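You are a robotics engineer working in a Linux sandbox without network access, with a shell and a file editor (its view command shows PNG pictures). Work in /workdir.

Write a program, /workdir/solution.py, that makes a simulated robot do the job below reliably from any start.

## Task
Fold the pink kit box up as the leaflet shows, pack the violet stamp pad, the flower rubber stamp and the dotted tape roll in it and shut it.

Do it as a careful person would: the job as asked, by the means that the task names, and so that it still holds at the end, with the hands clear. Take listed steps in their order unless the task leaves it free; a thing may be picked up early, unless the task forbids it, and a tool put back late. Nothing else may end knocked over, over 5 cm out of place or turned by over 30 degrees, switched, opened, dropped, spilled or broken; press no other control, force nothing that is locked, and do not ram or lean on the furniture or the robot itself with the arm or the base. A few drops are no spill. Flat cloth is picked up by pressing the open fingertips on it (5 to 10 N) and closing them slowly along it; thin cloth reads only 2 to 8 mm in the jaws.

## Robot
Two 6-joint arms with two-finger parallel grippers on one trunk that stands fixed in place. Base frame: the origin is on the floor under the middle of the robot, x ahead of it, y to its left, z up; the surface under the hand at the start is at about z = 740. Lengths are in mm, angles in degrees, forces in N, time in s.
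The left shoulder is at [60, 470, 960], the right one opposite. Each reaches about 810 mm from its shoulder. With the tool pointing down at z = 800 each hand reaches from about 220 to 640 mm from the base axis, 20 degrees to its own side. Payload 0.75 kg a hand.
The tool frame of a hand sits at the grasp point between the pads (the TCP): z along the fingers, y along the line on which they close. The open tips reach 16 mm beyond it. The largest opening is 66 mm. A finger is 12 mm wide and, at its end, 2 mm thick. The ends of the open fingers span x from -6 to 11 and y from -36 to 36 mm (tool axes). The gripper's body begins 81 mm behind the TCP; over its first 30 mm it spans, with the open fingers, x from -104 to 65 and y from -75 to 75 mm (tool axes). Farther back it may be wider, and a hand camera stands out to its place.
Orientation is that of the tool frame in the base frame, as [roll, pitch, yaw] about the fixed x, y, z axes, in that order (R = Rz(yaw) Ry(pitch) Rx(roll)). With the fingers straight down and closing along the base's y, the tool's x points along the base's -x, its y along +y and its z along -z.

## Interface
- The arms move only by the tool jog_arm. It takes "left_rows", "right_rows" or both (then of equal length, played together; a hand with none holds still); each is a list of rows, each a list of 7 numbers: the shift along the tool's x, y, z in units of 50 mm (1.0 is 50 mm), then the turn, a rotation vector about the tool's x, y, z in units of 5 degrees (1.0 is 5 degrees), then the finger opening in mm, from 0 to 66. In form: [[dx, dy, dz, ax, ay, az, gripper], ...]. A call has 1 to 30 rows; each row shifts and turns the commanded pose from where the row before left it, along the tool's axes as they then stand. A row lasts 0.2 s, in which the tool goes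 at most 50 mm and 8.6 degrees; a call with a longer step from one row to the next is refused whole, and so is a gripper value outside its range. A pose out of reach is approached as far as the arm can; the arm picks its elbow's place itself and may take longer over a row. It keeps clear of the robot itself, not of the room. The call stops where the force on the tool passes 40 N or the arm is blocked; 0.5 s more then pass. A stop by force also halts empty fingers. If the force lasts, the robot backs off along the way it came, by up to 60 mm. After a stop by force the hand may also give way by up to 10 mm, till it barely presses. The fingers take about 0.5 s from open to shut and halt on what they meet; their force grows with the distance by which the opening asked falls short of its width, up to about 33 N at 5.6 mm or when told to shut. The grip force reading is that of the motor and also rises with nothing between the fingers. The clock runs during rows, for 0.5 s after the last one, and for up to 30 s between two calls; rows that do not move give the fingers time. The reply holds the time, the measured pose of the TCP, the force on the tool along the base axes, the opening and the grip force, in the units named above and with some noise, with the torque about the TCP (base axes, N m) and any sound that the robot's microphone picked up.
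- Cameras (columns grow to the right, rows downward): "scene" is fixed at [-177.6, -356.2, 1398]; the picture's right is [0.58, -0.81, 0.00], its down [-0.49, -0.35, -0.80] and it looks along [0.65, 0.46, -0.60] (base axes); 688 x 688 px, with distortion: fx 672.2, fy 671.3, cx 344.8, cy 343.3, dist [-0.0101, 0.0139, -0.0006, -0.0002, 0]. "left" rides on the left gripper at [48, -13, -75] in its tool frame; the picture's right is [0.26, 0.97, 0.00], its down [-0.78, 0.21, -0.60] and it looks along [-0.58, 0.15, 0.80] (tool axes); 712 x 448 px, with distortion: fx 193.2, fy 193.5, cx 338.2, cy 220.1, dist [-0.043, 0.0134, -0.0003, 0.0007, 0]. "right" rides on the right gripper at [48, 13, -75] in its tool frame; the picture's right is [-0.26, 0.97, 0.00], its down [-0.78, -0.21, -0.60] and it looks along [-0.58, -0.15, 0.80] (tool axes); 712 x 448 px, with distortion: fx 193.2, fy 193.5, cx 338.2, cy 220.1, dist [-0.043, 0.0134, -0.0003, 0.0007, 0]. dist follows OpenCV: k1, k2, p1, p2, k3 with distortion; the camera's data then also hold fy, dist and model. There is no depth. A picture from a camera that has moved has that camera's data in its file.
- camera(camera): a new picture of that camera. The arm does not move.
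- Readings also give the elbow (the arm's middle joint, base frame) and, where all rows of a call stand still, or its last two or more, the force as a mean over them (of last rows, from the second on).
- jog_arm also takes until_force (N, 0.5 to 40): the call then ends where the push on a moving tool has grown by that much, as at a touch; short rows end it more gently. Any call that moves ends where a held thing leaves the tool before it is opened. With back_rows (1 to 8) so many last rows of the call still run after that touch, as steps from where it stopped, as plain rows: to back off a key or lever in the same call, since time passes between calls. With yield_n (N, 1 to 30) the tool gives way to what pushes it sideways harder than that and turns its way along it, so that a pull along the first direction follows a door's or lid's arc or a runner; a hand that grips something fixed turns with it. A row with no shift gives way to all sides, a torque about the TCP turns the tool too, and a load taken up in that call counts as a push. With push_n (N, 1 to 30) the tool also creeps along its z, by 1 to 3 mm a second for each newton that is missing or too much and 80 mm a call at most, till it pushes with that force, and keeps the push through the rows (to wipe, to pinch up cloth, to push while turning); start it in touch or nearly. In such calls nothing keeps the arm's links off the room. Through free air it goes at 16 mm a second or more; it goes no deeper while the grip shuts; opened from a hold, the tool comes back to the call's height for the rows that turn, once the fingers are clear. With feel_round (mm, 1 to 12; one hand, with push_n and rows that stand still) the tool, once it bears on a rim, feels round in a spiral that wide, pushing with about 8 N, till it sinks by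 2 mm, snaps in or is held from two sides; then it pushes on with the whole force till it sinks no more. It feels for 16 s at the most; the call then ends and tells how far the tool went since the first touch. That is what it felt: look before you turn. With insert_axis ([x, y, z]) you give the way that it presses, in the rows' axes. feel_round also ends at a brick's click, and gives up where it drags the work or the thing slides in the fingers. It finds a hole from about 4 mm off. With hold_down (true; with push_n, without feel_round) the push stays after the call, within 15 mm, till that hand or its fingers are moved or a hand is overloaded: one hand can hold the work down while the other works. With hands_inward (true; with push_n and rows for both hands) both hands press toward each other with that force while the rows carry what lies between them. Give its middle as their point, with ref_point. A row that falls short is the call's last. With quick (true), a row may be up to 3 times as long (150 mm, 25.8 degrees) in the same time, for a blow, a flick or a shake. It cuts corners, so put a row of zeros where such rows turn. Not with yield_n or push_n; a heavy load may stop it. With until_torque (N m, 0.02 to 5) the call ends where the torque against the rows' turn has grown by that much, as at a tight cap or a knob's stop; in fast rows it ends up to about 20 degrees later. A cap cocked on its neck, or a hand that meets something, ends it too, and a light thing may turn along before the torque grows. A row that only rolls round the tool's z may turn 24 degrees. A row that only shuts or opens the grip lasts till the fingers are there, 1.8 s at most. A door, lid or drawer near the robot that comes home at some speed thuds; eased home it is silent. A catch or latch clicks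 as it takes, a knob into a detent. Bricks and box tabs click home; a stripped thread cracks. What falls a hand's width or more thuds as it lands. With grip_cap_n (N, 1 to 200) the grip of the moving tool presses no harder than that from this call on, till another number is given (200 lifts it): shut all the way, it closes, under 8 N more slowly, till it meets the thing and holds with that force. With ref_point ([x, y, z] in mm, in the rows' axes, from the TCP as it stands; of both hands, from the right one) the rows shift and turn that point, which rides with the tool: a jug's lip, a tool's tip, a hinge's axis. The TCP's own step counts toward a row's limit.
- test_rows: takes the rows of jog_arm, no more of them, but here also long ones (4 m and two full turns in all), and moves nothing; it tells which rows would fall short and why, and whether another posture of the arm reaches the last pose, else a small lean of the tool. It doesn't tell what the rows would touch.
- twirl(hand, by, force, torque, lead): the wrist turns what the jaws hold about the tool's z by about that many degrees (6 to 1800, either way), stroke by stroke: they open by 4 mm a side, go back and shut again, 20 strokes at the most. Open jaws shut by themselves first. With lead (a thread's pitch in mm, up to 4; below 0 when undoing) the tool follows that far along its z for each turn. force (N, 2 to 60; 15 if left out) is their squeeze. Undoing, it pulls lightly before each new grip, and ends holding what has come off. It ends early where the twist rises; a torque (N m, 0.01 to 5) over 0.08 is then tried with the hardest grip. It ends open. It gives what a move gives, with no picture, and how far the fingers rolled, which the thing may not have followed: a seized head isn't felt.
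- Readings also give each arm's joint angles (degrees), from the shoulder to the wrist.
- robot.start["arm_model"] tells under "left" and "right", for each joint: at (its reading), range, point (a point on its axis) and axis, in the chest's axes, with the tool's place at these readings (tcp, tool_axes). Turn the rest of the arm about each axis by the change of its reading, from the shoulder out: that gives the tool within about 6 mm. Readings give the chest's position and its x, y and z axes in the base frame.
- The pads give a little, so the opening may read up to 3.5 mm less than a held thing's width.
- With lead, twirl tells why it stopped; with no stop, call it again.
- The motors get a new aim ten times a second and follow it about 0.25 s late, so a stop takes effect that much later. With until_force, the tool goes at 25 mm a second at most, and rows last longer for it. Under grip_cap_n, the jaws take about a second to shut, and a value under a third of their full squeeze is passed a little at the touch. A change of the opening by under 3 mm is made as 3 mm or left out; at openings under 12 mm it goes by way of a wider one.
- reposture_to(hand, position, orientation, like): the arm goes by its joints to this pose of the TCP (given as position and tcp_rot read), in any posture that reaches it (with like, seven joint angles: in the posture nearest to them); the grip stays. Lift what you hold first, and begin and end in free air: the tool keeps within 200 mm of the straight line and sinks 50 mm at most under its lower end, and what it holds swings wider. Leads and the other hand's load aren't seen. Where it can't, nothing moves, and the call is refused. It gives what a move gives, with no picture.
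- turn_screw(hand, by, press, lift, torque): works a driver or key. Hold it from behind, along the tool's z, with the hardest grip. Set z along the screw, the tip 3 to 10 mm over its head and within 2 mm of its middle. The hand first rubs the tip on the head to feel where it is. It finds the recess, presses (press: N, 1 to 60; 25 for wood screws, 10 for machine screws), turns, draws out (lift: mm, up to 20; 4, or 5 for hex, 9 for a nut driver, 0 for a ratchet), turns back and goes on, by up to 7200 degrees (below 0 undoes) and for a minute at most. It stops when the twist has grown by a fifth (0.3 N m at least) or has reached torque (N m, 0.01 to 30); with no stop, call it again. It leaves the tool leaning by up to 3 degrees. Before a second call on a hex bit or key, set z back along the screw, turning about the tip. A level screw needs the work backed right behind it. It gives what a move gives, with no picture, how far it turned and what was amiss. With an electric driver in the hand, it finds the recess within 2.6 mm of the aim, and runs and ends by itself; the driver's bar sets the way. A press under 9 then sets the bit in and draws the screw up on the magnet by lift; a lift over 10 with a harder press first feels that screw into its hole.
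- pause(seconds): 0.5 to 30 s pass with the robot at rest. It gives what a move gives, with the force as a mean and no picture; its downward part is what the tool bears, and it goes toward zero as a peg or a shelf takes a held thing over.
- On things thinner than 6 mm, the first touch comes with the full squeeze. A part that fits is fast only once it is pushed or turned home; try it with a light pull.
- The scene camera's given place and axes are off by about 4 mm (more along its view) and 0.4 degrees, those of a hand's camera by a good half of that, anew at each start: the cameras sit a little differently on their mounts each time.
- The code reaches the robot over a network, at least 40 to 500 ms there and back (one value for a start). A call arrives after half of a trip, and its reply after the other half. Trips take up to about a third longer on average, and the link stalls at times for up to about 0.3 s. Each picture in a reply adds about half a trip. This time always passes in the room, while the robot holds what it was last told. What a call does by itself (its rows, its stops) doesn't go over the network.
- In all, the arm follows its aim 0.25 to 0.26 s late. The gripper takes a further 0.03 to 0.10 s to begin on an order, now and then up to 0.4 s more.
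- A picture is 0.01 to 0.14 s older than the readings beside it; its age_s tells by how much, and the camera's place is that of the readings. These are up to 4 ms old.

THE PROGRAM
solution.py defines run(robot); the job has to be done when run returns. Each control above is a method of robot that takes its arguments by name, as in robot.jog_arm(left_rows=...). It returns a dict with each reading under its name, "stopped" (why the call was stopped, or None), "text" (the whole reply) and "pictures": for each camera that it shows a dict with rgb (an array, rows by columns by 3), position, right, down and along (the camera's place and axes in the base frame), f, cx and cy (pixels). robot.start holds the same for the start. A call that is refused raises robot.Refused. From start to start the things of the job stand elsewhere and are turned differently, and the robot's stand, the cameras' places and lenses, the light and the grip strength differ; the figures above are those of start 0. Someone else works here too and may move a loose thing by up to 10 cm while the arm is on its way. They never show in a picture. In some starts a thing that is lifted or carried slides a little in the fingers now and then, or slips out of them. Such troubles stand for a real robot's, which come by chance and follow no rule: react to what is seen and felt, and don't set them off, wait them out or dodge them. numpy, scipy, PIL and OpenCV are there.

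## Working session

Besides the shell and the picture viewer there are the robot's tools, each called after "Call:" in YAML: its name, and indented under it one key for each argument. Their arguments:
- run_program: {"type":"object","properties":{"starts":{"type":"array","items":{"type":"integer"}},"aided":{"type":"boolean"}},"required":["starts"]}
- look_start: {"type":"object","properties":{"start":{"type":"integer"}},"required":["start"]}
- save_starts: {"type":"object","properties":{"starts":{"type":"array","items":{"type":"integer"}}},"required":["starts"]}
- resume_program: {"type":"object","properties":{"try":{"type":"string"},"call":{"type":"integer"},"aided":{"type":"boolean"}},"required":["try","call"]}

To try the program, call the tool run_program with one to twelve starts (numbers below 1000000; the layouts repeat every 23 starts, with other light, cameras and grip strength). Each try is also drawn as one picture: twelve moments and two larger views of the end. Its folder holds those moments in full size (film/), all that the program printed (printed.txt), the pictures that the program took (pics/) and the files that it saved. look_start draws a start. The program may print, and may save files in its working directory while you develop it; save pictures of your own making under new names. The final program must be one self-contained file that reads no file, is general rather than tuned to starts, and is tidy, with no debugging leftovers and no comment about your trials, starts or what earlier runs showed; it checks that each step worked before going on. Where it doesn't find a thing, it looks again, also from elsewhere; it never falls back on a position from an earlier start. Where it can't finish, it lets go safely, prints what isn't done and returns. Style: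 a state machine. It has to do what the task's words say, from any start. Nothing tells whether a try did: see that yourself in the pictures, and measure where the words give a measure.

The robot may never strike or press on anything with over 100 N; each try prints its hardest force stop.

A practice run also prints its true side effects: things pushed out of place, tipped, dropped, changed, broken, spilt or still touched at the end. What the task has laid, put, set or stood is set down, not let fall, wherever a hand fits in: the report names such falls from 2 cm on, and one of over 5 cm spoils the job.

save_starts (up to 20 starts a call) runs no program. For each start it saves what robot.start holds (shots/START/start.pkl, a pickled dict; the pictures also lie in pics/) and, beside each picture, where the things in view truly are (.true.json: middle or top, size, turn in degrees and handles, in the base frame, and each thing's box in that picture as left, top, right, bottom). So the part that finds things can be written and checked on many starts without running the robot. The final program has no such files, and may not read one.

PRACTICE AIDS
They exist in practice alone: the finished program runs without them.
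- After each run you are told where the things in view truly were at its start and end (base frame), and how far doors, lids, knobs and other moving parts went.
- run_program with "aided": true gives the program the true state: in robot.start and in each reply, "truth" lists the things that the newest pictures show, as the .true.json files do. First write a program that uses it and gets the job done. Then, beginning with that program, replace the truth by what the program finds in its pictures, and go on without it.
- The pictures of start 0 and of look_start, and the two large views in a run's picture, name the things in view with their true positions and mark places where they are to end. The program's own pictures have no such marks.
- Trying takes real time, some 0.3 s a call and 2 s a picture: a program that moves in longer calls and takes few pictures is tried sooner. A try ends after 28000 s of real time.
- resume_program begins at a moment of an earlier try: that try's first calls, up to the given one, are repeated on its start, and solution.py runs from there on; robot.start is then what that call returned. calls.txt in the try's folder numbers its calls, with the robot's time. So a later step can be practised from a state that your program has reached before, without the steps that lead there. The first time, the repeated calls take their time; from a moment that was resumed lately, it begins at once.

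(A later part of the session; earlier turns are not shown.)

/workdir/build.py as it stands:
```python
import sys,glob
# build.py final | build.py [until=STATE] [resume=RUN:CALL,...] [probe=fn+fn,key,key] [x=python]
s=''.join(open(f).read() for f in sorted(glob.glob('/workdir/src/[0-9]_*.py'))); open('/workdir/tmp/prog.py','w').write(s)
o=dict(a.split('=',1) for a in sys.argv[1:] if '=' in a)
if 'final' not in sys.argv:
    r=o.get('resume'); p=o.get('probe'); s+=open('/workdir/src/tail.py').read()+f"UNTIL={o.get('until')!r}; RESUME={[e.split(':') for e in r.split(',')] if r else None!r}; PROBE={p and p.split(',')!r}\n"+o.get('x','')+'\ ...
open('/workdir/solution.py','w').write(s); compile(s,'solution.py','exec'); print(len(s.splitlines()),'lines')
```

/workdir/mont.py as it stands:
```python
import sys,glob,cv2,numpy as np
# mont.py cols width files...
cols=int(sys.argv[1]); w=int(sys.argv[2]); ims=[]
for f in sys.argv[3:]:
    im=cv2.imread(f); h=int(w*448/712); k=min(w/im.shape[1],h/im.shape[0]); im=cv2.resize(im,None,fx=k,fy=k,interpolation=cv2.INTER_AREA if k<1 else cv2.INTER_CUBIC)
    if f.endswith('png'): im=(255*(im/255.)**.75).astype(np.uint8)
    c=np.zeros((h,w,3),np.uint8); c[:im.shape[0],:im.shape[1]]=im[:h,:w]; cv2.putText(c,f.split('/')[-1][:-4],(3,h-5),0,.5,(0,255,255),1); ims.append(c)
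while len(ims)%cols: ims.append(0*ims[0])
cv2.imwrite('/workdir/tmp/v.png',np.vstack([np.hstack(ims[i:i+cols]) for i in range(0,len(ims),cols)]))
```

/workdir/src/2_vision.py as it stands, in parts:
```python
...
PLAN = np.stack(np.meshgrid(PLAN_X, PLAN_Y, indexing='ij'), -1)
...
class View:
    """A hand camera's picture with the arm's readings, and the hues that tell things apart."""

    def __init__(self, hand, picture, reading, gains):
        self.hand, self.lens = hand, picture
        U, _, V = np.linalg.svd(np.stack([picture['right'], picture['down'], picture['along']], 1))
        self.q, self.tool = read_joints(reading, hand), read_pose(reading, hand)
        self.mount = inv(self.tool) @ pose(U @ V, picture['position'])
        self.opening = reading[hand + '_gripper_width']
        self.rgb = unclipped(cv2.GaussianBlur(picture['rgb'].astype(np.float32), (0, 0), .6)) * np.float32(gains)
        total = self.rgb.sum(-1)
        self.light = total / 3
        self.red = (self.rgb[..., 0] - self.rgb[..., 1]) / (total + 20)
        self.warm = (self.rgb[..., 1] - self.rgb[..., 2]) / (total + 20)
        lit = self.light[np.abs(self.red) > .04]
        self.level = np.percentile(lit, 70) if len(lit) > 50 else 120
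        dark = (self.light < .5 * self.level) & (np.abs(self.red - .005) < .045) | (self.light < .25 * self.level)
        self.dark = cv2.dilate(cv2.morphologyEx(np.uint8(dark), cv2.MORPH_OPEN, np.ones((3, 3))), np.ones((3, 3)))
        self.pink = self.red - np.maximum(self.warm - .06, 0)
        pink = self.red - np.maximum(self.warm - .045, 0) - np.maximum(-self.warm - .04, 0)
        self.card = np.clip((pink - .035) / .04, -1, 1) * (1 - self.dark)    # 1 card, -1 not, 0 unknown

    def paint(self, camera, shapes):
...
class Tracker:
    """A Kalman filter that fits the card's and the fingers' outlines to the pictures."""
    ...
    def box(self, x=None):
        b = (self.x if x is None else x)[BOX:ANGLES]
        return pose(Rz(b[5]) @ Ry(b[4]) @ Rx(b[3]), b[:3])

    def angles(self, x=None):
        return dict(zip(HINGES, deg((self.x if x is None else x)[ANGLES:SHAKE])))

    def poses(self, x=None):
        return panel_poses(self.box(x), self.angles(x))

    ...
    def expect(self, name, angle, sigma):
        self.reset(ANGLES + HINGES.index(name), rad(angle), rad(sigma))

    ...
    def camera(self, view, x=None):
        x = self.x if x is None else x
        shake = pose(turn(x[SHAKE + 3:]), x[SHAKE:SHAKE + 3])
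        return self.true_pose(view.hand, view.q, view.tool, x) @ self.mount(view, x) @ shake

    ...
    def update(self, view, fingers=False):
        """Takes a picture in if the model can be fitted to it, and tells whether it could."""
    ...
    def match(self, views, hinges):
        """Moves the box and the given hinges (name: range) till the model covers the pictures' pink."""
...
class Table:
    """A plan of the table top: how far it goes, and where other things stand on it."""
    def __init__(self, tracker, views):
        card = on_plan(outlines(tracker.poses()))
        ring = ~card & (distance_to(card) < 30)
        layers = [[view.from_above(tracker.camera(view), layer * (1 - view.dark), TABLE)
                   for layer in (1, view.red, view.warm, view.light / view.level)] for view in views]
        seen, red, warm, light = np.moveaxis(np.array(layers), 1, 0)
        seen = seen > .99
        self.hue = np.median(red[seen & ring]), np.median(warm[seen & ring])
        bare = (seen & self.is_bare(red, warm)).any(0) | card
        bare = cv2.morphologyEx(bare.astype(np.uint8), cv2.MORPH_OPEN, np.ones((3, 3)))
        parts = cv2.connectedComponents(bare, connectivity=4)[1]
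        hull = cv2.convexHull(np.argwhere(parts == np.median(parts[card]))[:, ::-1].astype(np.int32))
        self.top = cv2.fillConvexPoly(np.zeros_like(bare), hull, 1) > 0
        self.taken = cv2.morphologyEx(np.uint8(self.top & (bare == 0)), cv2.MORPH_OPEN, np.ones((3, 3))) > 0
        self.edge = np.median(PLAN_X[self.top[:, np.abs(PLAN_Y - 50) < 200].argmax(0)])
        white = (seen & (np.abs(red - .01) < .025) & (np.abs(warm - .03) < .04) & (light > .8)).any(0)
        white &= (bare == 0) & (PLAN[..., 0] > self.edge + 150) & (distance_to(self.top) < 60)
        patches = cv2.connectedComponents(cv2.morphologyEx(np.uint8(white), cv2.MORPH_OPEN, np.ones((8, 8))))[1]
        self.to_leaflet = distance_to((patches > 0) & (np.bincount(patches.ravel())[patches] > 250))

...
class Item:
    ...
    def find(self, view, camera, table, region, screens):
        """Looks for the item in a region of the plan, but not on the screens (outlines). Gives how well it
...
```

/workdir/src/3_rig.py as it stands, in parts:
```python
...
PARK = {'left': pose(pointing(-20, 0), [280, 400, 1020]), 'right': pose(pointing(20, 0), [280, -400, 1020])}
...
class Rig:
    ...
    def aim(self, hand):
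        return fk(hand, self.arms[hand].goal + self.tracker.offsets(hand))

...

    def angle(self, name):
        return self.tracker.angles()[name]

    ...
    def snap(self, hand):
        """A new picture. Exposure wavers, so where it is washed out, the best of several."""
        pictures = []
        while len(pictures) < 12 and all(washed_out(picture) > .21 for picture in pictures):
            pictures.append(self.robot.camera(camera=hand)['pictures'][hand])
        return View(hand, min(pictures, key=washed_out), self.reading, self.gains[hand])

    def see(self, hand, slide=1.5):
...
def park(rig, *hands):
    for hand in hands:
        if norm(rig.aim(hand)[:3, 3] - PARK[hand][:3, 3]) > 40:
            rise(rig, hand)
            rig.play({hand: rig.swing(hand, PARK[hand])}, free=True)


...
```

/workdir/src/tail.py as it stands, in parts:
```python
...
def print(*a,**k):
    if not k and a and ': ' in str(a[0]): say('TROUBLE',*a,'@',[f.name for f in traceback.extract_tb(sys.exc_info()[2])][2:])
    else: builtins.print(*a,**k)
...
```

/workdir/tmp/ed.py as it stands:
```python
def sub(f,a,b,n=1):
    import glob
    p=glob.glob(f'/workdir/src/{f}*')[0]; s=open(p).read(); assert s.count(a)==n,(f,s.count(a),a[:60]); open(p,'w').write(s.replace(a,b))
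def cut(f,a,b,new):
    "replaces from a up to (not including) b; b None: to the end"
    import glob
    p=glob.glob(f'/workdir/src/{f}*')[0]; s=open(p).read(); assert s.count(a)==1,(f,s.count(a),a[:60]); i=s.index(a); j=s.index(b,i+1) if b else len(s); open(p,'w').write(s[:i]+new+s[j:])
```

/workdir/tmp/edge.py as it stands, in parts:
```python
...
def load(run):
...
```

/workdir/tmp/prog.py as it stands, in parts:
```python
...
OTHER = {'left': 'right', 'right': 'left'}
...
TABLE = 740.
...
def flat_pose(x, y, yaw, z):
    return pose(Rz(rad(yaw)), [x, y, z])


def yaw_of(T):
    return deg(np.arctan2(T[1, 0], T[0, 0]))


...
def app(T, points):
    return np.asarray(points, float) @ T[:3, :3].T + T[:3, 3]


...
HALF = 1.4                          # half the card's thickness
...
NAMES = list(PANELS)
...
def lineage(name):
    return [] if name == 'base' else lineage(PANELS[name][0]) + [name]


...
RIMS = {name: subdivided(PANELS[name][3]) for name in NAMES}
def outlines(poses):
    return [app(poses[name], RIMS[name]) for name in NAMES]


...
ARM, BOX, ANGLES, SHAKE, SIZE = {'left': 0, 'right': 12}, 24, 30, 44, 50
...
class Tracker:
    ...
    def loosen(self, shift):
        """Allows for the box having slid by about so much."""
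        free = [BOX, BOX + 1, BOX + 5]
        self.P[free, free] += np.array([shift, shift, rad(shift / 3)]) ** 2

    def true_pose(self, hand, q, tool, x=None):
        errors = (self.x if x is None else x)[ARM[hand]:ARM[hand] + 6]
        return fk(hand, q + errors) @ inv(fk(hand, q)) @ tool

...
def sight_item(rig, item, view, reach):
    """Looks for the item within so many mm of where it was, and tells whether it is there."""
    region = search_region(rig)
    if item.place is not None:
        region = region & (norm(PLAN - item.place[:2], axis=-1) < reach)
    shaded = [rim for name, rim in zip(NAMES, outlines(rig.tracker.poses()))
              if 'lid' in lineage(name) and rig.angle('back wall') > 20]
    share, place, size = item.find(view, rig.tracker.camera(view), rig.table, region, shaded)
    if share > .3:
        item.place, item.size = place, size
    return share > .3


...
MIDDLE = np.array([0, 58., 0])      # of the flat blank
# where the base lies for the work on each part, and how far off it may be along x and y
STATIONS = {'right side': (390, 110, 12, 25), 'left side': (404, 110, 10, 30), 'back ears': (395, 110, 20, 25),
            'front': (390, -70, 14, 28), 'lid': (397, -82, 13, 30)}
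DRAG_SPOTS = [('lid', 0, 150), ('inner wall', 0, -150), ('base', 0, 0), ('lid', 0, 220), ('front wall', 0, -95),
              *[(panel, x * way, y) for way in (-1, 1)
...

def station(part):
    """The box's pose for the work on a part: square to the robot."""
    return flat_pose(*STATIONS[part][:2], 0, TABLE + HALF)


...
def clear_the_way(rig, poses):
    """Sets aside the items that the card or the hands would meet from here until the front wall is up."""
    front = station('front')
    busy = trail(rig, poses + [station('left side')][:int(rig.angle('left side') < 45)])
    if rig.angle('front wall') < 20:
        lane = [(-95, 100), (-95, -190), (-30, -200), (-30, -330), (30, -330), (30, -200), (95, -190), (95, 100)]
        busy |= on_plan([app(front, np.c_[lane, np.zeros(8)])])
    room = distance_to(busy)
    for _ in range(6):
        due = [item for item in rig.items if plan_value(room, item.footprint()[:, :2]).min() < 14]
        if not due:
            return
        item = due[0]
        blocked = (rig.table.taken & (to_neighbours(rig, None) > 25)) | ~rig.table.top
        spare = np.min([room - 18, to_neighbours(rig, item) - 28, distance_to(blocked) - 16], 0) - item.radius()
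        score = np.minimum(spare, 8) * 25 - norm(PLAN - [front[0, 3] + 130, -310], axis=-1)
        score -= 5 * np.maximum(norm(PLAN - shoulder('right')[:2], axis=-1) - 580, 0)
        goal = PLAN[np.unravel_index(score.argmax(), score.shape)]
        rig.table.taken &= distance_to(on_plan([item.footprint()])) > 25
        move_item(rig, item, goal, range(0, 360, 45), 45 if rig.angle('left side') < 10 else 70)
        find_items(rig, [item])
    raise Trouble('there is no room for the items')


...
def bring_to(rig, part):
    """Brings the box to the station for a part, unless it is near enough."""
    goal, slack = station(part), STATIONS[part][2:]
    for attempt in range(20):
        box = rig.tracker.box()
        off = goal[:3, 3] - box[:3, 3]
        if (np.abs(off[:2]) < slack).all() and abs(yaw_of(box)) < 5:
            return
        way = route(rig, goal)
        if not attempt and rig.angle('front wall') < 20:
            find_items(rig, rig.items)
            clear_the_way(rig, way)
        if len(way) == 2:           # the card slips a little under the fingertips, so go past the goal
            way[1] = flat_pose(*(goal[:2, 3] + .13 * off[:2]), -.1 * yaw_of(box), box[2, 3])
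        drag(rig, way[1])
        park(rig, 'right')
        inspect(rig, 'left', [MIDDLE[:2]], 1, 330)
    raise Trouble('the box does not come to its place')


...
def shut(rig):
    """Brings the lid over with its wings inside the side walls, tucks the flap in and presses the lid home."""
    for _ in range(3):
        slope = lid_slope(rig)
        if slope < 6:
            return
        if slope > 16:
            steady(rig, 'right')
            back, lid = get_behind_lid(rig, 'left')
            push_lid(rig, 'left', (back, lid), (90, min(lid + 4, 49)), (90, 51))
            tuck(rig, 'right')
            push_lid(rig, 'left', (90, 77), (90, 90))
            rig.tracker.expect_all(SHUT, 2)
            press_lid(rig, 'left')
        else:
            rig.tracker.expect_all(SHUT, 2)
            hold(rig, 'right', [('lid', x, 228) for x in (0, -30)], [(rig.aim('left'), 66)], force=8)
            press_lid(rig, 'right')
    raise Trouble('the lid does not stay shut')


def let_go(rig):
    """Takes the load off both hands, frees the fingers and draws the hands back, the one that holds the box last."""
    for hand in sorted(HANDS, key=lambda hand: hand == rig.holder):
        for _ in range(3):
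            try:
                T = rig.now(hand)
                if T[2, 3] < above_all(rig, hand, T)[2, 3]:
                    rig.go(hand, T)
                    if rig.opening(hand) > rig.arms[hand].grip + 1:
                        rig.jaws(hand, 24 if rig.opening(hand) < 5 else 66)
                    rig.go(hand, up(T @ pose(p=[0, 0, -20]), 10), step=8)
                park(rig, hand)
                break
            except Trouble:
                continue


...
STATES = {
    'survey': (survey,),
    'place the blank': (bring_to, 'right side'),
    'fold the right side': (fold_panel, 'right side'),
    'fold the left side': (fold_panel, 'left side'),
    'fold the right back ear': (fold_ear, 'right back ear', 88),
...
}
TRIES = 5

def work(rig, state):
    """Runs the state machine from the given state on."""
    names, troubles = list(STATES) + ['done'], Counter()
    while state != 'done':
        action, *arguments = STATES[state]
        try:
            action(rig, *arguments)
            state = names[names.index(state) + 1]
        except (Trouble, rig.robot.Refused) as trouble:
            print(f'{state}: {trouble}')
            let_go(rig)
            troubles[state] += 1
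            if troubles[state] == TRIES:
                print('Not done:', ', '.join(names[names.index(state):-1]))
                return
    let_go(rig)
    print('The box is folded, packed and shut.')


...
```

View /workdir/tmp/v.png

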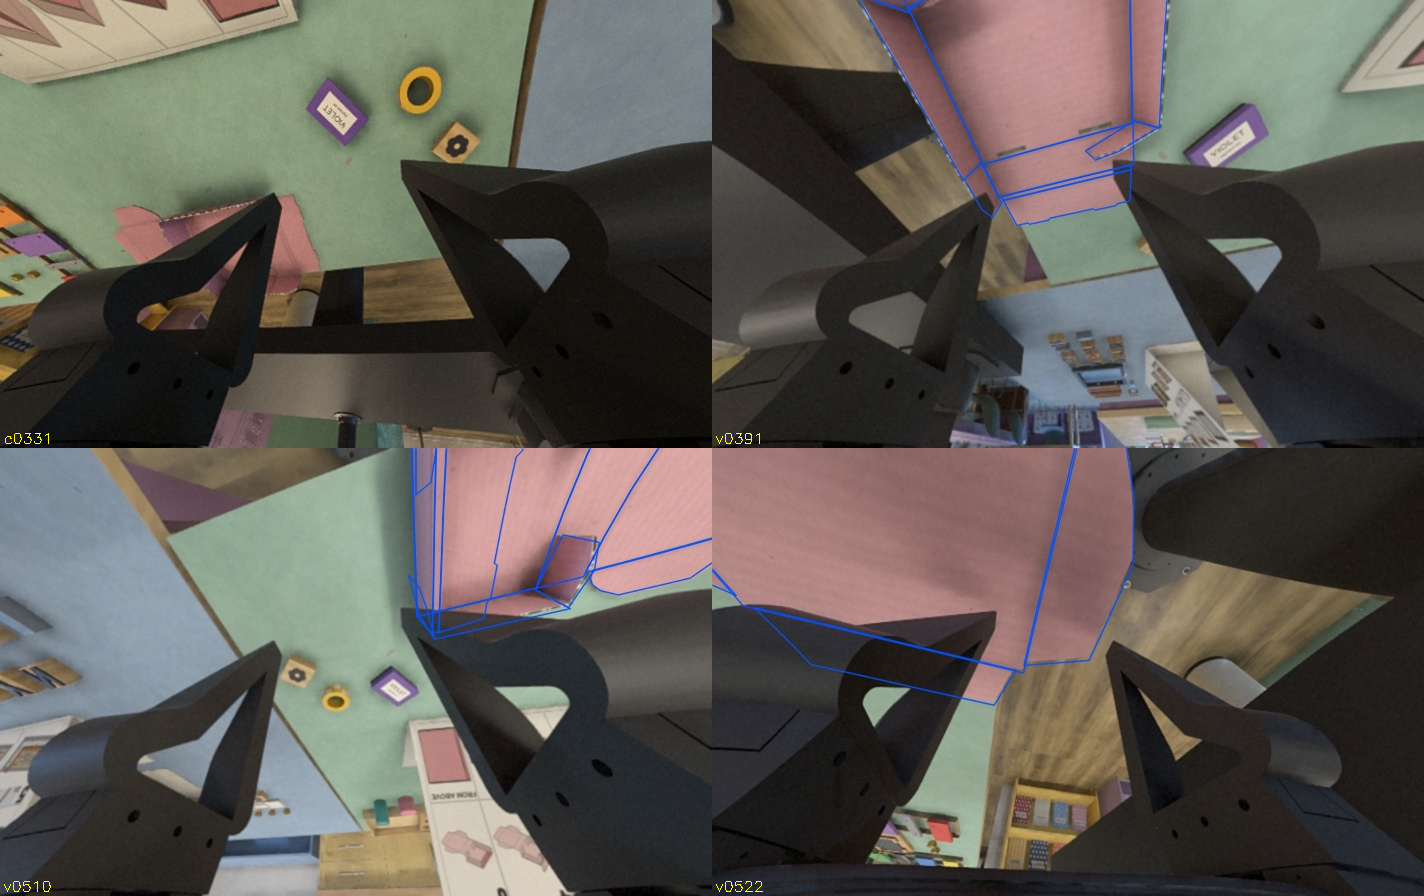

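```bash
cd /workdir; R=runs/064_start64; ls $R | grep -E "^[cv]0(57|60|61)"; python3 mont.py 2 712 $(ls $R/c057[4-9].jpg $R/v057[4-9].jpg | head -2) $(ls $R/c06{08,09,10,11,12}.jpg 2>/dev/null| head -1) $(ls $R/v06{08,09,10,11,12}.jpg 2>/dev/null| head -1); grep -h "insp" runs/06[04]*/dev.txt runs/059*/dev.txt | grep -oE " (lw|rw|f|ls|rs) -?[0-9]+/[-0-9.]+" | awk '{split($2,a,"/"); d=a[1]-a[2]; if (a[2]>40) {n[$1]++; s[$1]+=d; if (d>5||d<-5) print $1,$2}} END{for(k in n) print k,n[k],s[k]/n[k]}' | tr '\n' ';'
```

```text
c0575.jpg
c0577.jpg
c0609.jpg
c0611.jpg
v0577.jpg
v0611.jpg
lw 78/90.4;lw 78/103.6;lw 78/103.6;lw 78/103.6;lw 78/103.6;ls 87/81.8;ls 86/80.7;ls 176 1.55511;lw 38 -2.14737;rs 176 0.9875;f 33 0.378788;rw 33 1.0303;
```

View /workdir/tmp/v.png

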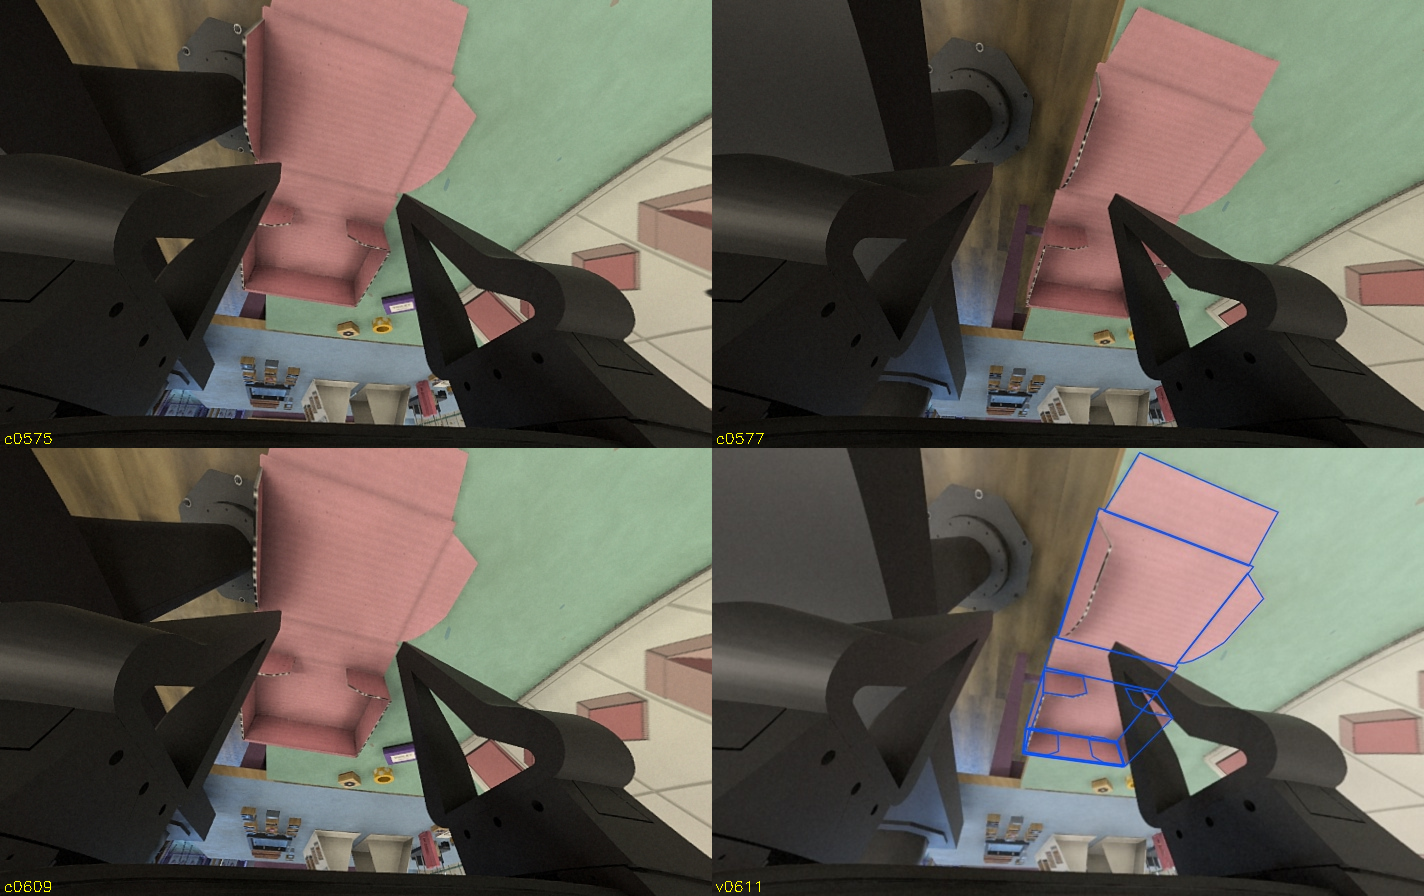

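```bash
cd /workdir/tmp; cat > e.py <<'E'
from ed import *
sub('2_','''    """A hand camera's picture with the arm's readings, and the hues that tell things apart."""

    def __init__(self, hand, picture, reading, gains):''','''    """A hand camera's picture with the arm's readings, and the hues that tell things apart. What is dark may be
    a hand in front of the card, unless it lies above the fingers and the other hand is away."""

    def __init__(self, hand, picture, reading, gains, alone=False):''')
sub('2_','''        self.card = np.clip((pink - .035) / .04, -1, 1) * (1 - self.dark)    # 1 card, -1 not, 0 unknown
''','''        unknown = self.dark > 0
        unknown[:int(picture['cy'] - .5 * picture['f']) * alone] = False
        self.card = np.clip((pink - .035) / .04, -1, 1) * ~unknown      # 1 card, -1 not, 0 unknown
''')
sub('3_','''        return View(hand, min(pictures, key=washed_out), self.reading, self.gains[hand])
''','''        return View(hand, min(pictures, key=washed_out), self.reading, self.gains[hand], self.parked(OTHER[hand]))
''')
sub('3_','''    def angle(self, name):
''','''    def parked(self, hand):
        return bool(norm(self.aim(hand)[:3, 3] - PARK[hand][:3, 3]) < 40)

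    def angle(self, name):
''')
sub('3_',"        if norm(rig.aim(hand)[:3, 3] - PARK[hand][:3, 3]) > 40:\n","        if not rig.parked(hand):\n")
sub('2_','''        hull = cv2.convexHull(np.argwhere(parts == np.median(parts[card]))[:, ::-1].astype(np.int32))
''','''        hull = cv2.convexHull(np.argwhere((parts == np.median(parts[card])) & ~card)[:, ::-1].astype(np.int32))
''')
sub('5_','''    shaded = [rim for name, rim in zip(NAMES, outlines(rig.tracker.poses()))
              if 'lid' in lineage(name) and rig.angle('back wall') > 20]
    share, place, size = item.find(view, rig.tracker.camera(view), rig.table, region, shaded)
''','''    shaded = [app(T, RIMS[name]) for name, T in rig.tracker.poses().items()
              if T[2, 2] < .94 and ('lid' in lineage(name) or rig.angle('back wall') < 20)]
    share, place, size = item.find(view, rig.tracker.camera(view), rig.table, region, shaded)
    if share < .45 and place is not None:
        region = region & (norm(PLAN - place[:2], axis=-1) > 70)
        second = item.find(view, rig.tracker.camera(view), rig.table, region, shaded)
        share, place, size = second if second[0] > share + .1 else (share, place, size)
''')
cut('5_','# where the base lies','DRAG_SPOTS','''# where the base lies for the work on each part, how far off it may be along x and y, and how much of the card on
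# the robot's side of its middle has to have the table under it
STATIONS = {'right side': (390, 110, 12, 25, 40), 'left side': (404, 110, 10, 30, 85),
            'back ears': (395, 110, 20, 25, 50), 'front': (390, -70, 14, 28, 96), 'lid': (397, -82, 13, 30, 73)}
''')
sub('5_','''def station(part):
    """The box's pose for the work on a part: square to the robot."""
    return flat_pose(*STATIONS[part][:2], 0, TABLE + HALF)
''','''def station(rig, part):
    """The box's pose for the work on a part: square to the robot, and far enough on the table not to tip."""
    x, y, _, _, borne = STATIONS[part]
    return flat_pose(max(x, rig.table.edge + borne + 7), y, 0, TABLE + HALF)
''')
sub('5_',"front = station('front')","front = station(rig, 'front')")
sub('5_',"[station('left side')]","[station(rig, 'left side')]")
sub('5_',"    goal, slack = station(part), STATIONS[part][2:]\n","    goal, (*slack, borne) = station(rig, part), STATIONS[part][2:]\n")
sub('5_',"if (np.abs(off[:2]) < slack).all() and abs(yaw_of(box)) < 5:","if (np.abs(off[:2]) < slack).all() and abs(yaw_of(box)) < 5 and box[0, 3] - borne > rig.table.edge:")
sub('6_',"if slope < 6:","if slope < 4.5:")
sub('6_',"TRIES = 5","TRIES = 7")
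E
python3 e.py; cd ..; python3 build.py; cd tmp; cat > wing.py <<'E'
from edge import *
for run in sorted(glob.glob('/workdir/runs/059*')+glob.glob('/workdir/runs/06[04]*')):
    L=pickle.load(open(run+'/log.pkl','rb')); R={e['call']:e['r'] for e in L if 'r' in e and 'x' not in e}
    E=[e for e in L if 'x' in e]; out=[]
    try: tr,V=load(run); edge=Table(tr,V).edge
    except Exception as ex: edge=0
    if edge>290 or run[-1] in '26':
      for a,b in zip(E,E[1:]):
        if a['call']!=b['call'] or a['hand']!='left': continue
        t=b['truth']
        for n,cond in (('left wing',t.get('right wing',{}).get('now',0)<5 and t.get('back wall',{}).get('now',0)<5),('left side',t.get('left back ear',{}).get('now',0)<5)):
          if cond and t.get(n,{}).get('now',0)>40:
            c=max(k for k in range(a['call']) if k not in R and k>0); res=[]
            for alone in False,True:
                V=[]
                for e in dict(a,call=c,r=R[c-1]),b:
                    lens=dict(e['lens']); lens['rgb']=cv2.imread(f'{run}/c{e["call"]:04d}.jpg')[...,::-1]; V.append(View('left',lens,e['r'],e['gains'],alone))
                tr=Tracker(); tr.x,tr.P=a['x'].copy(),a['P'].copy(); tr.postures['left']=V[0].q; tr.expect(n,85,6); tr.match(V,{n:(0,105)}); [tr.update(v) for v in V]; res.append(round(tr.angles()[n]))
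            out.append((n[5],t[n]['now'],*res))
    print(run[-11:],edge,out)
E
timeout 570 python3 wing.py 2>&1 | tail -40
```

```text
2110 lines
059_start10 220.0 []
059_start12 264.0 [('s', 81.8, 82, 82), ('w', 93.6, 94, 94), ('w', 93.6, 94, 94)]
059_start13 228.0 []
059_start14 208.0 []
059_start17 224.0 []
059_start18 312.0 [('s', 81.3, 83, 83), ('w', 90.4, 93, 93), ('w', 90.4, 92, 93)]
059_start19 224.0 []
059_start20 228.0 []
059_start21 228.0 []
059_start22 308.0 [('s', 80.2, 82, 82), ('w', 88.9, 91, 91), ('w', 88.9, 90, 90)]
/059_start8 212.0 []
/059_start9 168.0 []
060_start43 228.0 []
060_start46 220.0 [('s', 80.7, 82, 82), ('w', 90.8, 92, 92), ('w', 90.8, 92, 92)]
060_start47 0 []
060_start48 220.0 []
060_start49 268.0 []
060_start50 220.0 []
060_start51 208.0 []
060_start52 224.0 [('s', 81.4, 82, 82), ('w', 90.9, 92, 92), ('w', 90.9, 92, 92)]
060_start53 212.0 []
060_start57 260.0 []
060_start59 228.0 []
060_start61 320.0 [('s', 80.7, 81, 81)]
064_start47 256.0 []
064_start62 260.0 [('s', 81.3, 82, 82), ('w', 92.7, 94, 94), ('w', 92.7, 93, 93)]
064_start63 224.0 []
064_start64 312.0 [('s', 81.3, 83, 83), ('w', 90.4, 78, 93), ('w', 103.6, 77, 105), ('w', 103.6, 78, 105), ('w', 103.6, 77, 106), ('w', 103.6, 78, 105), ('w', 103.6, 78, 106), ('w', 103.6, 106, 106)]
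064_start65 224.0 []
064_start66 232.0 [('s', 80.5, 83, 83), ('w', 91.7, 93, 93), ('w', 91.7, 93, 93)]
064_start67 224.0 []
064_start68 308.0 [('s', 80.0, 82, 82)]
064_start69 220.0 []
064_start70 256.0 []
064_start71 220.0 []
064_start72 268.0 [('s', 81.2, 83, 83), ('w', 90.1, 91, 91), ('w', 90.1, 91, 91)]
```

```bash
cd /workdir/tmp; cat > e.py <<'E'
from ed import *
sub('5_',"(404, 110, 10, 30, 85)","(404, 110, 10, 30, 88)")
sub('5_',"(390, -70, 14, 28, 96), 'lid': (397, -82, 13, 30, 73)","(390, -70, 14, 28, 100), 'lid': (397, -82, 13, 30, 76)")
sub('2_','''    def true_pose(self''','''    def restore_arms(self, x, P):
        """Goes back to an earlier estimate of the arms' errors."""
        self.x[:BOX] = x[:BOX]
        self.P[:BOX] = self.P[:, :BOX] = 0
        self.P[:BOX, :BOX] = P[:BOX, :BOX]
        self.loosen(5)

    def true_pose(self''')
sub('6_','''        action, *arguments = STATES[state]
''','''        action, *arguments = STATES[state]
        before = rig.tracker.x.copy(), rig.tracker.P.copy()
''')
sub('6_','''            let_go(rig)
            troubles[state] += 1
''','''            let_go(rig)
            rig.tracker.restore_arms(*before)       # pictures of a step that went wrong may have misled
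            troubles[state] += 1
''')
E
python3 e.py; cd ..; python3 build.py; python3 -m pyflakes tmp/prog.py
```

```text
2119 lines
python3.13: No module named pyflakes
```

Call:
run_program:
  starts: [68,61,84,87,91,1004,1007,1011,73,74,76,78]
  aided: true

```text
start 68: the program ran to its end; ended at 2833 s after 1093 calls; force stops 0; side effects: none; picture: runs/065_start68/film.png
truly, at the start (base frame, mm): pink kit box middle [467.0, 149.0, 741.0], turned -20.0 degrees; violet stamp pad middle [423.0, -130.0, 748.0], turned -103.0 degrees; pink kit box inside top [467.0, 150.0, 743.0], turned -20.0 degrees; flower rubber stamp middle [558.0, -77.0, 749.0], turned 12.0 degrees; dotted tape roll middle [518.0, -209.0, 749.0], turned -138.0 degrees; pink kit box left front ear middle [325.0, 97.0, 741.0], turned to -0.0 degrees (shut 90.0, open 0.0); pink kit box left side middle [357.0, 188.0, 741.0], turned to 0.0 degrees (shut 90.0, open 0.0); pink kit box front wall middle [434.0, 58.0, 741.0], turned to -0.0 degrees (shut 90.0, open 0.0); pink kit box wall top middle [425.0, 32.0, 741.0], turned to -0.0 degrees (shut 90.0, open 0.0); pink kit box inner wall middle [415.0, 6.0, 741.0], turned to 0.0 degrees (shut 90.0, open 0.0); pink kit box left back ear middle [390.0, 278.0, 741.0], turned to 0.0 degrees (shut 90.0, open 0.0); pink kit box back wall middle [499.0, 239.0, 741.0], turned to -0.0 degrees (shut 90.0, open 0.0); pink kit box right front ear middle [543.0, 18.0, 741.0], turned to -0.0 degrees (shut 90.0, open 0.0); pink kit box right side middle [576.0, 109.0, 741.0], turned to 0.0 degrees (shut 90.0, open 0.0); pink kit box left lid wing middle [432.0, 364.0, 741.0], turned to 0.0 degrees (shut 90.0, open 0.0); pink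 kit box right back ear middle [608.0, 199.0, 741.0], turned to 0.0 degrees (shut 90.0, open 0.0)
truly, at the end (base frame, mm): pink kit box middle [395.0, -90.0, 741.0], turned -1.0 degrees; violet stamp pad middle [395.0, -86.0, 751.0], turned -91.0 degrees; pink kit box inside top [395.0, -88.0, 743.0], turned -1.0 degrees; flower rubber stamp middle [342.0, -89.0, 752.0], turned -1.0 degrees; dotted tape roll middle [453.0, -88.0, 752.0], turned -136.0 degrees; poster letter h middle [265.0, -579.0, 752.0], turned -90.0 degrees; spacing quad middle [343.0, -579.0, 749.0], turned -90.0 degrees; pink kit box wall top middle [394.0, -158.0, 791.0], turned to 81.1 degrees (shut 90.0, open 0.0); pink kit box left front ear middle [331.0, -158.0, 766.0], turned to 89.6 degrees (shut 90.0, open 0.0); pink kit box lid flap middle [397.0, 101.0, 888.0], turned to 72.5 degrees (shut 90.0, open 0.0); pink kit box front wall middle [394.0, -162.0, 766.0], turned to 89.5 degrees (shut 90.0, open 0.0); pink kit box inner wall middle [394.0, -155.0, 767.0], turned to 98.0 degrees (shut 90.0, open 0.0); pink kit box right front ear middle [457.0, -159.0, 767.0], turned to 89.6 degrees (shut 90.0, open 0.0); poster letter n middle [421.0, -645.0, 752.0], turned -90.0 degrees; pink kit box left side middle [303.0, -89.0, 766.0], turned to 89.2 degrees (shut 90.0, open 0.0); red swatch pad middle [395.0, 680.0, 752.0], turned -90.0 degrees
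truly, parts that move: pink kit box left front ear turns from 90 (shut) to 0 (open) degrees: -0 at the start, -4.2 to 147 on the way, 89.6 at the end; pink kit box left side turns from 90 (shut) to 0 (open) degrees: 0 at the start, 0 to 136.6 on the way, 89.2 at the end; pink kit box front wall turns from 90 (shut) to 0 (open) degrees: -0 at the start, -0.1 to 90.6 on the way, 89.5 at the end; pink kit box wall top turns from 90 (shut) to 0 (open) degrees: -0 at the start, -0 to 98.6 on the way, 81.1 at the end; pink kit box inner wall turns from 90 (shut) to 0 (open) degrees: 0 at the start, 0 to 108.4 on the way, 98 at the end; pink kit box left back ear turns from 90 (shut) to 0 (open) degrees: 0 at the start, -4.2 to 146.8 on the way, 87.8 at the end; pink kit box back wall turns from 90 (shut) to 0 (open) degrees: -0 at the start, -0.9 to 89.8 on the way, 44.6 at the end; pink kit box right front ear turns from 90 (shut) to 0 (open) degrees: -0 at the start, -1 to 128.5 on the way, 89.6 at the end
Not done: pack the items, shut the lid

start 61: the program ran to its end; ended at 2182 s after 923 calls; force stops 0; side effects: none; picture: runs/065_start61/film.png
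truly, at the start (base frame, mm): pink kit box middle [465.0, 154.0, 741.0], turned 1.0 degrees; violet stamp pad middle [375.0, -139.0, 748.0], turned -142.0 degrees; pink kit box inside top [465.0, 156.0, 743.0], turned 1.0 degrees; flower rubber stamp middle [532.0, -222.0, 749.0], turned -42.0 degrees; dotted tape roll middle [605.0, -101.0, 749.0], turned -45.0 degrees; pink kit box left side middle [348.0, 152.0, 741.0], turned to 0.0 degrees (shut 90.0, open 0.0); pink kit box left front ear middle [350.0, 54.0, 741.0], turned to -0.0 degrees (shut 90.0, open 0.0); pink kit box left back ear middle [347.0, 248.0, 741.0], turned to 0.0 degrees (shut 90.0, open 0.0); pink kit box front wall middle [466.0, 58.0, 741.0], turned to -0.0 degrees (shut 90.0, open 0.0); pink kit box back wall middle [463.0, 250.0, 741.0], turned to -0.0 degrees (shut 90.0, open 0.0); pink kit box wall top middle [467.0, 30.0, 741.0], turned to -0.0 degrees (shut 90.0, open 0.0); pink kit box inner wall middle [467.0, 2.0, 741.0], turned to -0.0 degrees (shut 90.0, open 0.0); pink kit box left lid wing middle [356.0, 342.0, 741.0], turned to 0.0 degrees (shut 90.0, open 0.0); pink kit box lid middle [461.0, 341.0, 741.0], turned to -0.0 degrees (shut 90.0, open 0.0); pink kit box right side middle [581.0, 156.0, 741.0], turned to 0.0 degrees (shut 90.0, open 0.0); pink kit box right front ear middle [582.0, 59.0, 741.0], turned to -0.0 degrees (shut 90.0, open 0.0)
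truly, at the end (base frame, mm): pink kit box middle [404.0, -115.0, 741.0], turned -3.0 degrees; violet stamp pad middle [403.0, -110.0, 751.0], turned -92.0 degrees; pink kit box inside top [404.0, -113.0, 743.0], turned -3.0 degrees; dotted tape roll middle [456.0, -114.0, 752.0], turned -77.0 degrees; pink kit box wall top middle [401.0, -183.0, 791.0], turned to 81.2 degrees (shut 90.0, open 0.0); pink kit box left front ear middle [338.0, -180.0, 766.0], turned to 89.6 degrees (shut 90.0, open 0.0); poster letter h middle [265.0, -629.0, 752.0], turned -90.0 degrees; pink kit box front wall middle [400.0, -187.0, 766.0], turned to 89.5 degrees (shut 90.0, open 0.0); pink kit box inner wall middle [401.0, -180.0, 767.0], turned to 97.8 degrees (shut 90.0, open 0.0); spacing quad middle [343.0, -629.0, 749.0], turned -90.0 degrees; pink kit box lid flap middle [401.0, -175.0, 765.0], turned to 85.1 degrees (shut 90.0, open 0.0); red swatch pad middle [395.0, 630.0, 752.0], turned -90.0 degrees; pink kit box left side middle [312.0, -111.0, 766.0], turned to 89.7 degrees (shut 90.0, open 0.0); pink kit box left lid wing middle [317.0, -106.0, 769.0], turned to 89.2 degrees (shut 90.0, open 0.0); spine bar middle [451.0, 630.0, 751.0], turned -90.0 degrees; pink kit box lid middle [404.0, -108.0, 788.0], turned to 94.6 degrees (shut 90.0, open 0.0)
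truly, parts that move: pink kit box left side turns from 90 (shut) to 0 (open) degrees: 0 at the start, 0 to 134.6 on the way, 89.7 at the end; pink kit box left front ear turns from 90 (shut) to 0 (open) degrees: -0 at the start, -1.9 to 146 on the way, 89.6 at the end; pink kit box left back ear turns from 90 (shut) to 0 (open) degrees: 0 at the start, -1.4 to 146.8 on the way, 89.4 at the end; pink kit box front wall turns from 90 (shut) to 0 (open) degrees: -0 at the start, -0.1 to 90.6 on the way, 89.5 at the end; pink kit box back wall turns from 90 (shut) to 0 (open) degrees: -0 at the start, -0.5 to 90.5 on the way, 87.6 at the end; pink kit box wall top turns from 90 (shut) to 0 (open) degrees: -0 at the start, -0.1 to 97.8 on the way, 81.2 at the end; pink kit box inner wall turns from 90 (shut) to 0 (open) degrees: -0 at the start, -0 to 106.5 on the way, 97.8 at the end; pink kit box left lid wing turns from 90 (shut) to 0 (open) degrees: 0 at the start, 0 to 152.1 on the way, 89.2 at the end
The box is folded, packed and shut.

start 84: the program ran to its end; ended at 2125 s after 847 calls; force stops 0; side effects: none; picture: runs/065_start84/film.png
truly, at the start (base frame, mm): pink kit box middle [465.0, 154.0, 741.0], turned 1.0 degrees; violet stamp pad middle [375.0, -139.0, 748.0], turned -142.0 degrees; pink kit box inside top [465.0, 155.0, 743.0], turned 1.0 degrees; flower rubber stamp middle [532.0, -223.0, 749.0], turned -42.0 degrees; dotted tape roll middle [605.0, -101.0, 749.0], turned -45.0 degrees; spacing quad middle [343.0, -629.0, 749.0], turned -90.0 degrees; poster letter n middle [421.0, -695.0, 752.0], turned -90.0 degrees; poster letter h middle [265.0, -629.0, 752.0], turned -90.0 degrees; pink kit box left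 back ear middle [347.0, 247.0, 741.0], turned to 0.0 degrees (shut 90.0, open 0.0); pink kit box left side middle [349.0, 152.0, 741.0], turned to 0.0 degrees (shut 90.0, open 0.0); pink kit box back wall middle [463.0, 250.0, 741.0], turned to -0.0 degrees (shut 90.0, open 0.0); pink kit box left lid wing middle [356.0, 342.0, 741.0], turned to 0.0 degrees (shut 90.0, open 0.0); pink kit box left front ear middle [350.0, 54.0, 741.0], turned to -0.0 degrees (shut 90.0, open 0.0); pink kit box lid middle [461.0, 341.0, 741.0], turned to -0.0 degrees (shut 90.0, open 0.0); pink kit box front wall middle [466.0, 58.0, 741.0], turned to -0.0 degrees (shut 90.0, open 0.0); pink kit box wall top middle [467.0, 30.0, 741.0], turned to -0.0 degrees (shut 90.0, open 0.0)
truly, at the end (base frame, mm): pink kit box middle [406.0, -128.0, 741.0], turned -1.0 degrees; violet stamp pad middle [407.0, -125.0, 751.0], turned -91.0 degrees; pink kit box inside top [406.0, -126.0, 743.0], turned -1.0 degrees; flower rubber stamp middle [354.0, -128.0, 752.0], turned -1.0 degrees; dotted tape roll middle [459.0, -128.0, 752.0], turned -106.0 degrees; pink kit box left front ear middle [342.0, -195.0, 766.0], turned to 89.6 degrees (shut 90.0, open 0.0); pink kit box wall top middle [404.0, -197.0, 791.0], turned to 80.6 degrees (shut 90.0, open 0.0); pink kit box front wall middle [404.0, -200.0, 766.0], turned to 89.5 degrees (shut 90.0, open 0.0); pink kit box inner wall middle [404.0, -193.0, 767.0], turned to 98.5 degrees (shut 90.0, open 0.0); poster letter h middle [265.0, -629.0, 752.0], turned -90.0 degrees; pink kit box lid flap middle [404.0, -188.0, 764.0], turned to 84.5 degrees (shut 90.0, open 0.0); spacing quad middle [343.0, -629.0, 749.0], turned -90.0 degrees; pink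 kit box left side middle [314.0, -126.0, 766.0], turned to 89.8 degrees (shut 90.0, open 0.0); red swatch pad middle [395.0, 630.0, 752.0], turned -90.0 degrees; pink kit box left lid wing middle [319.0, -121.0, 769.0], turned to 90.5 degrees (shut 90.0, open 0.0); pink kit box lid middle [406.0, -121.0, 787.0], turned to 95.2 degrees (shut 90.0, open 0.0)
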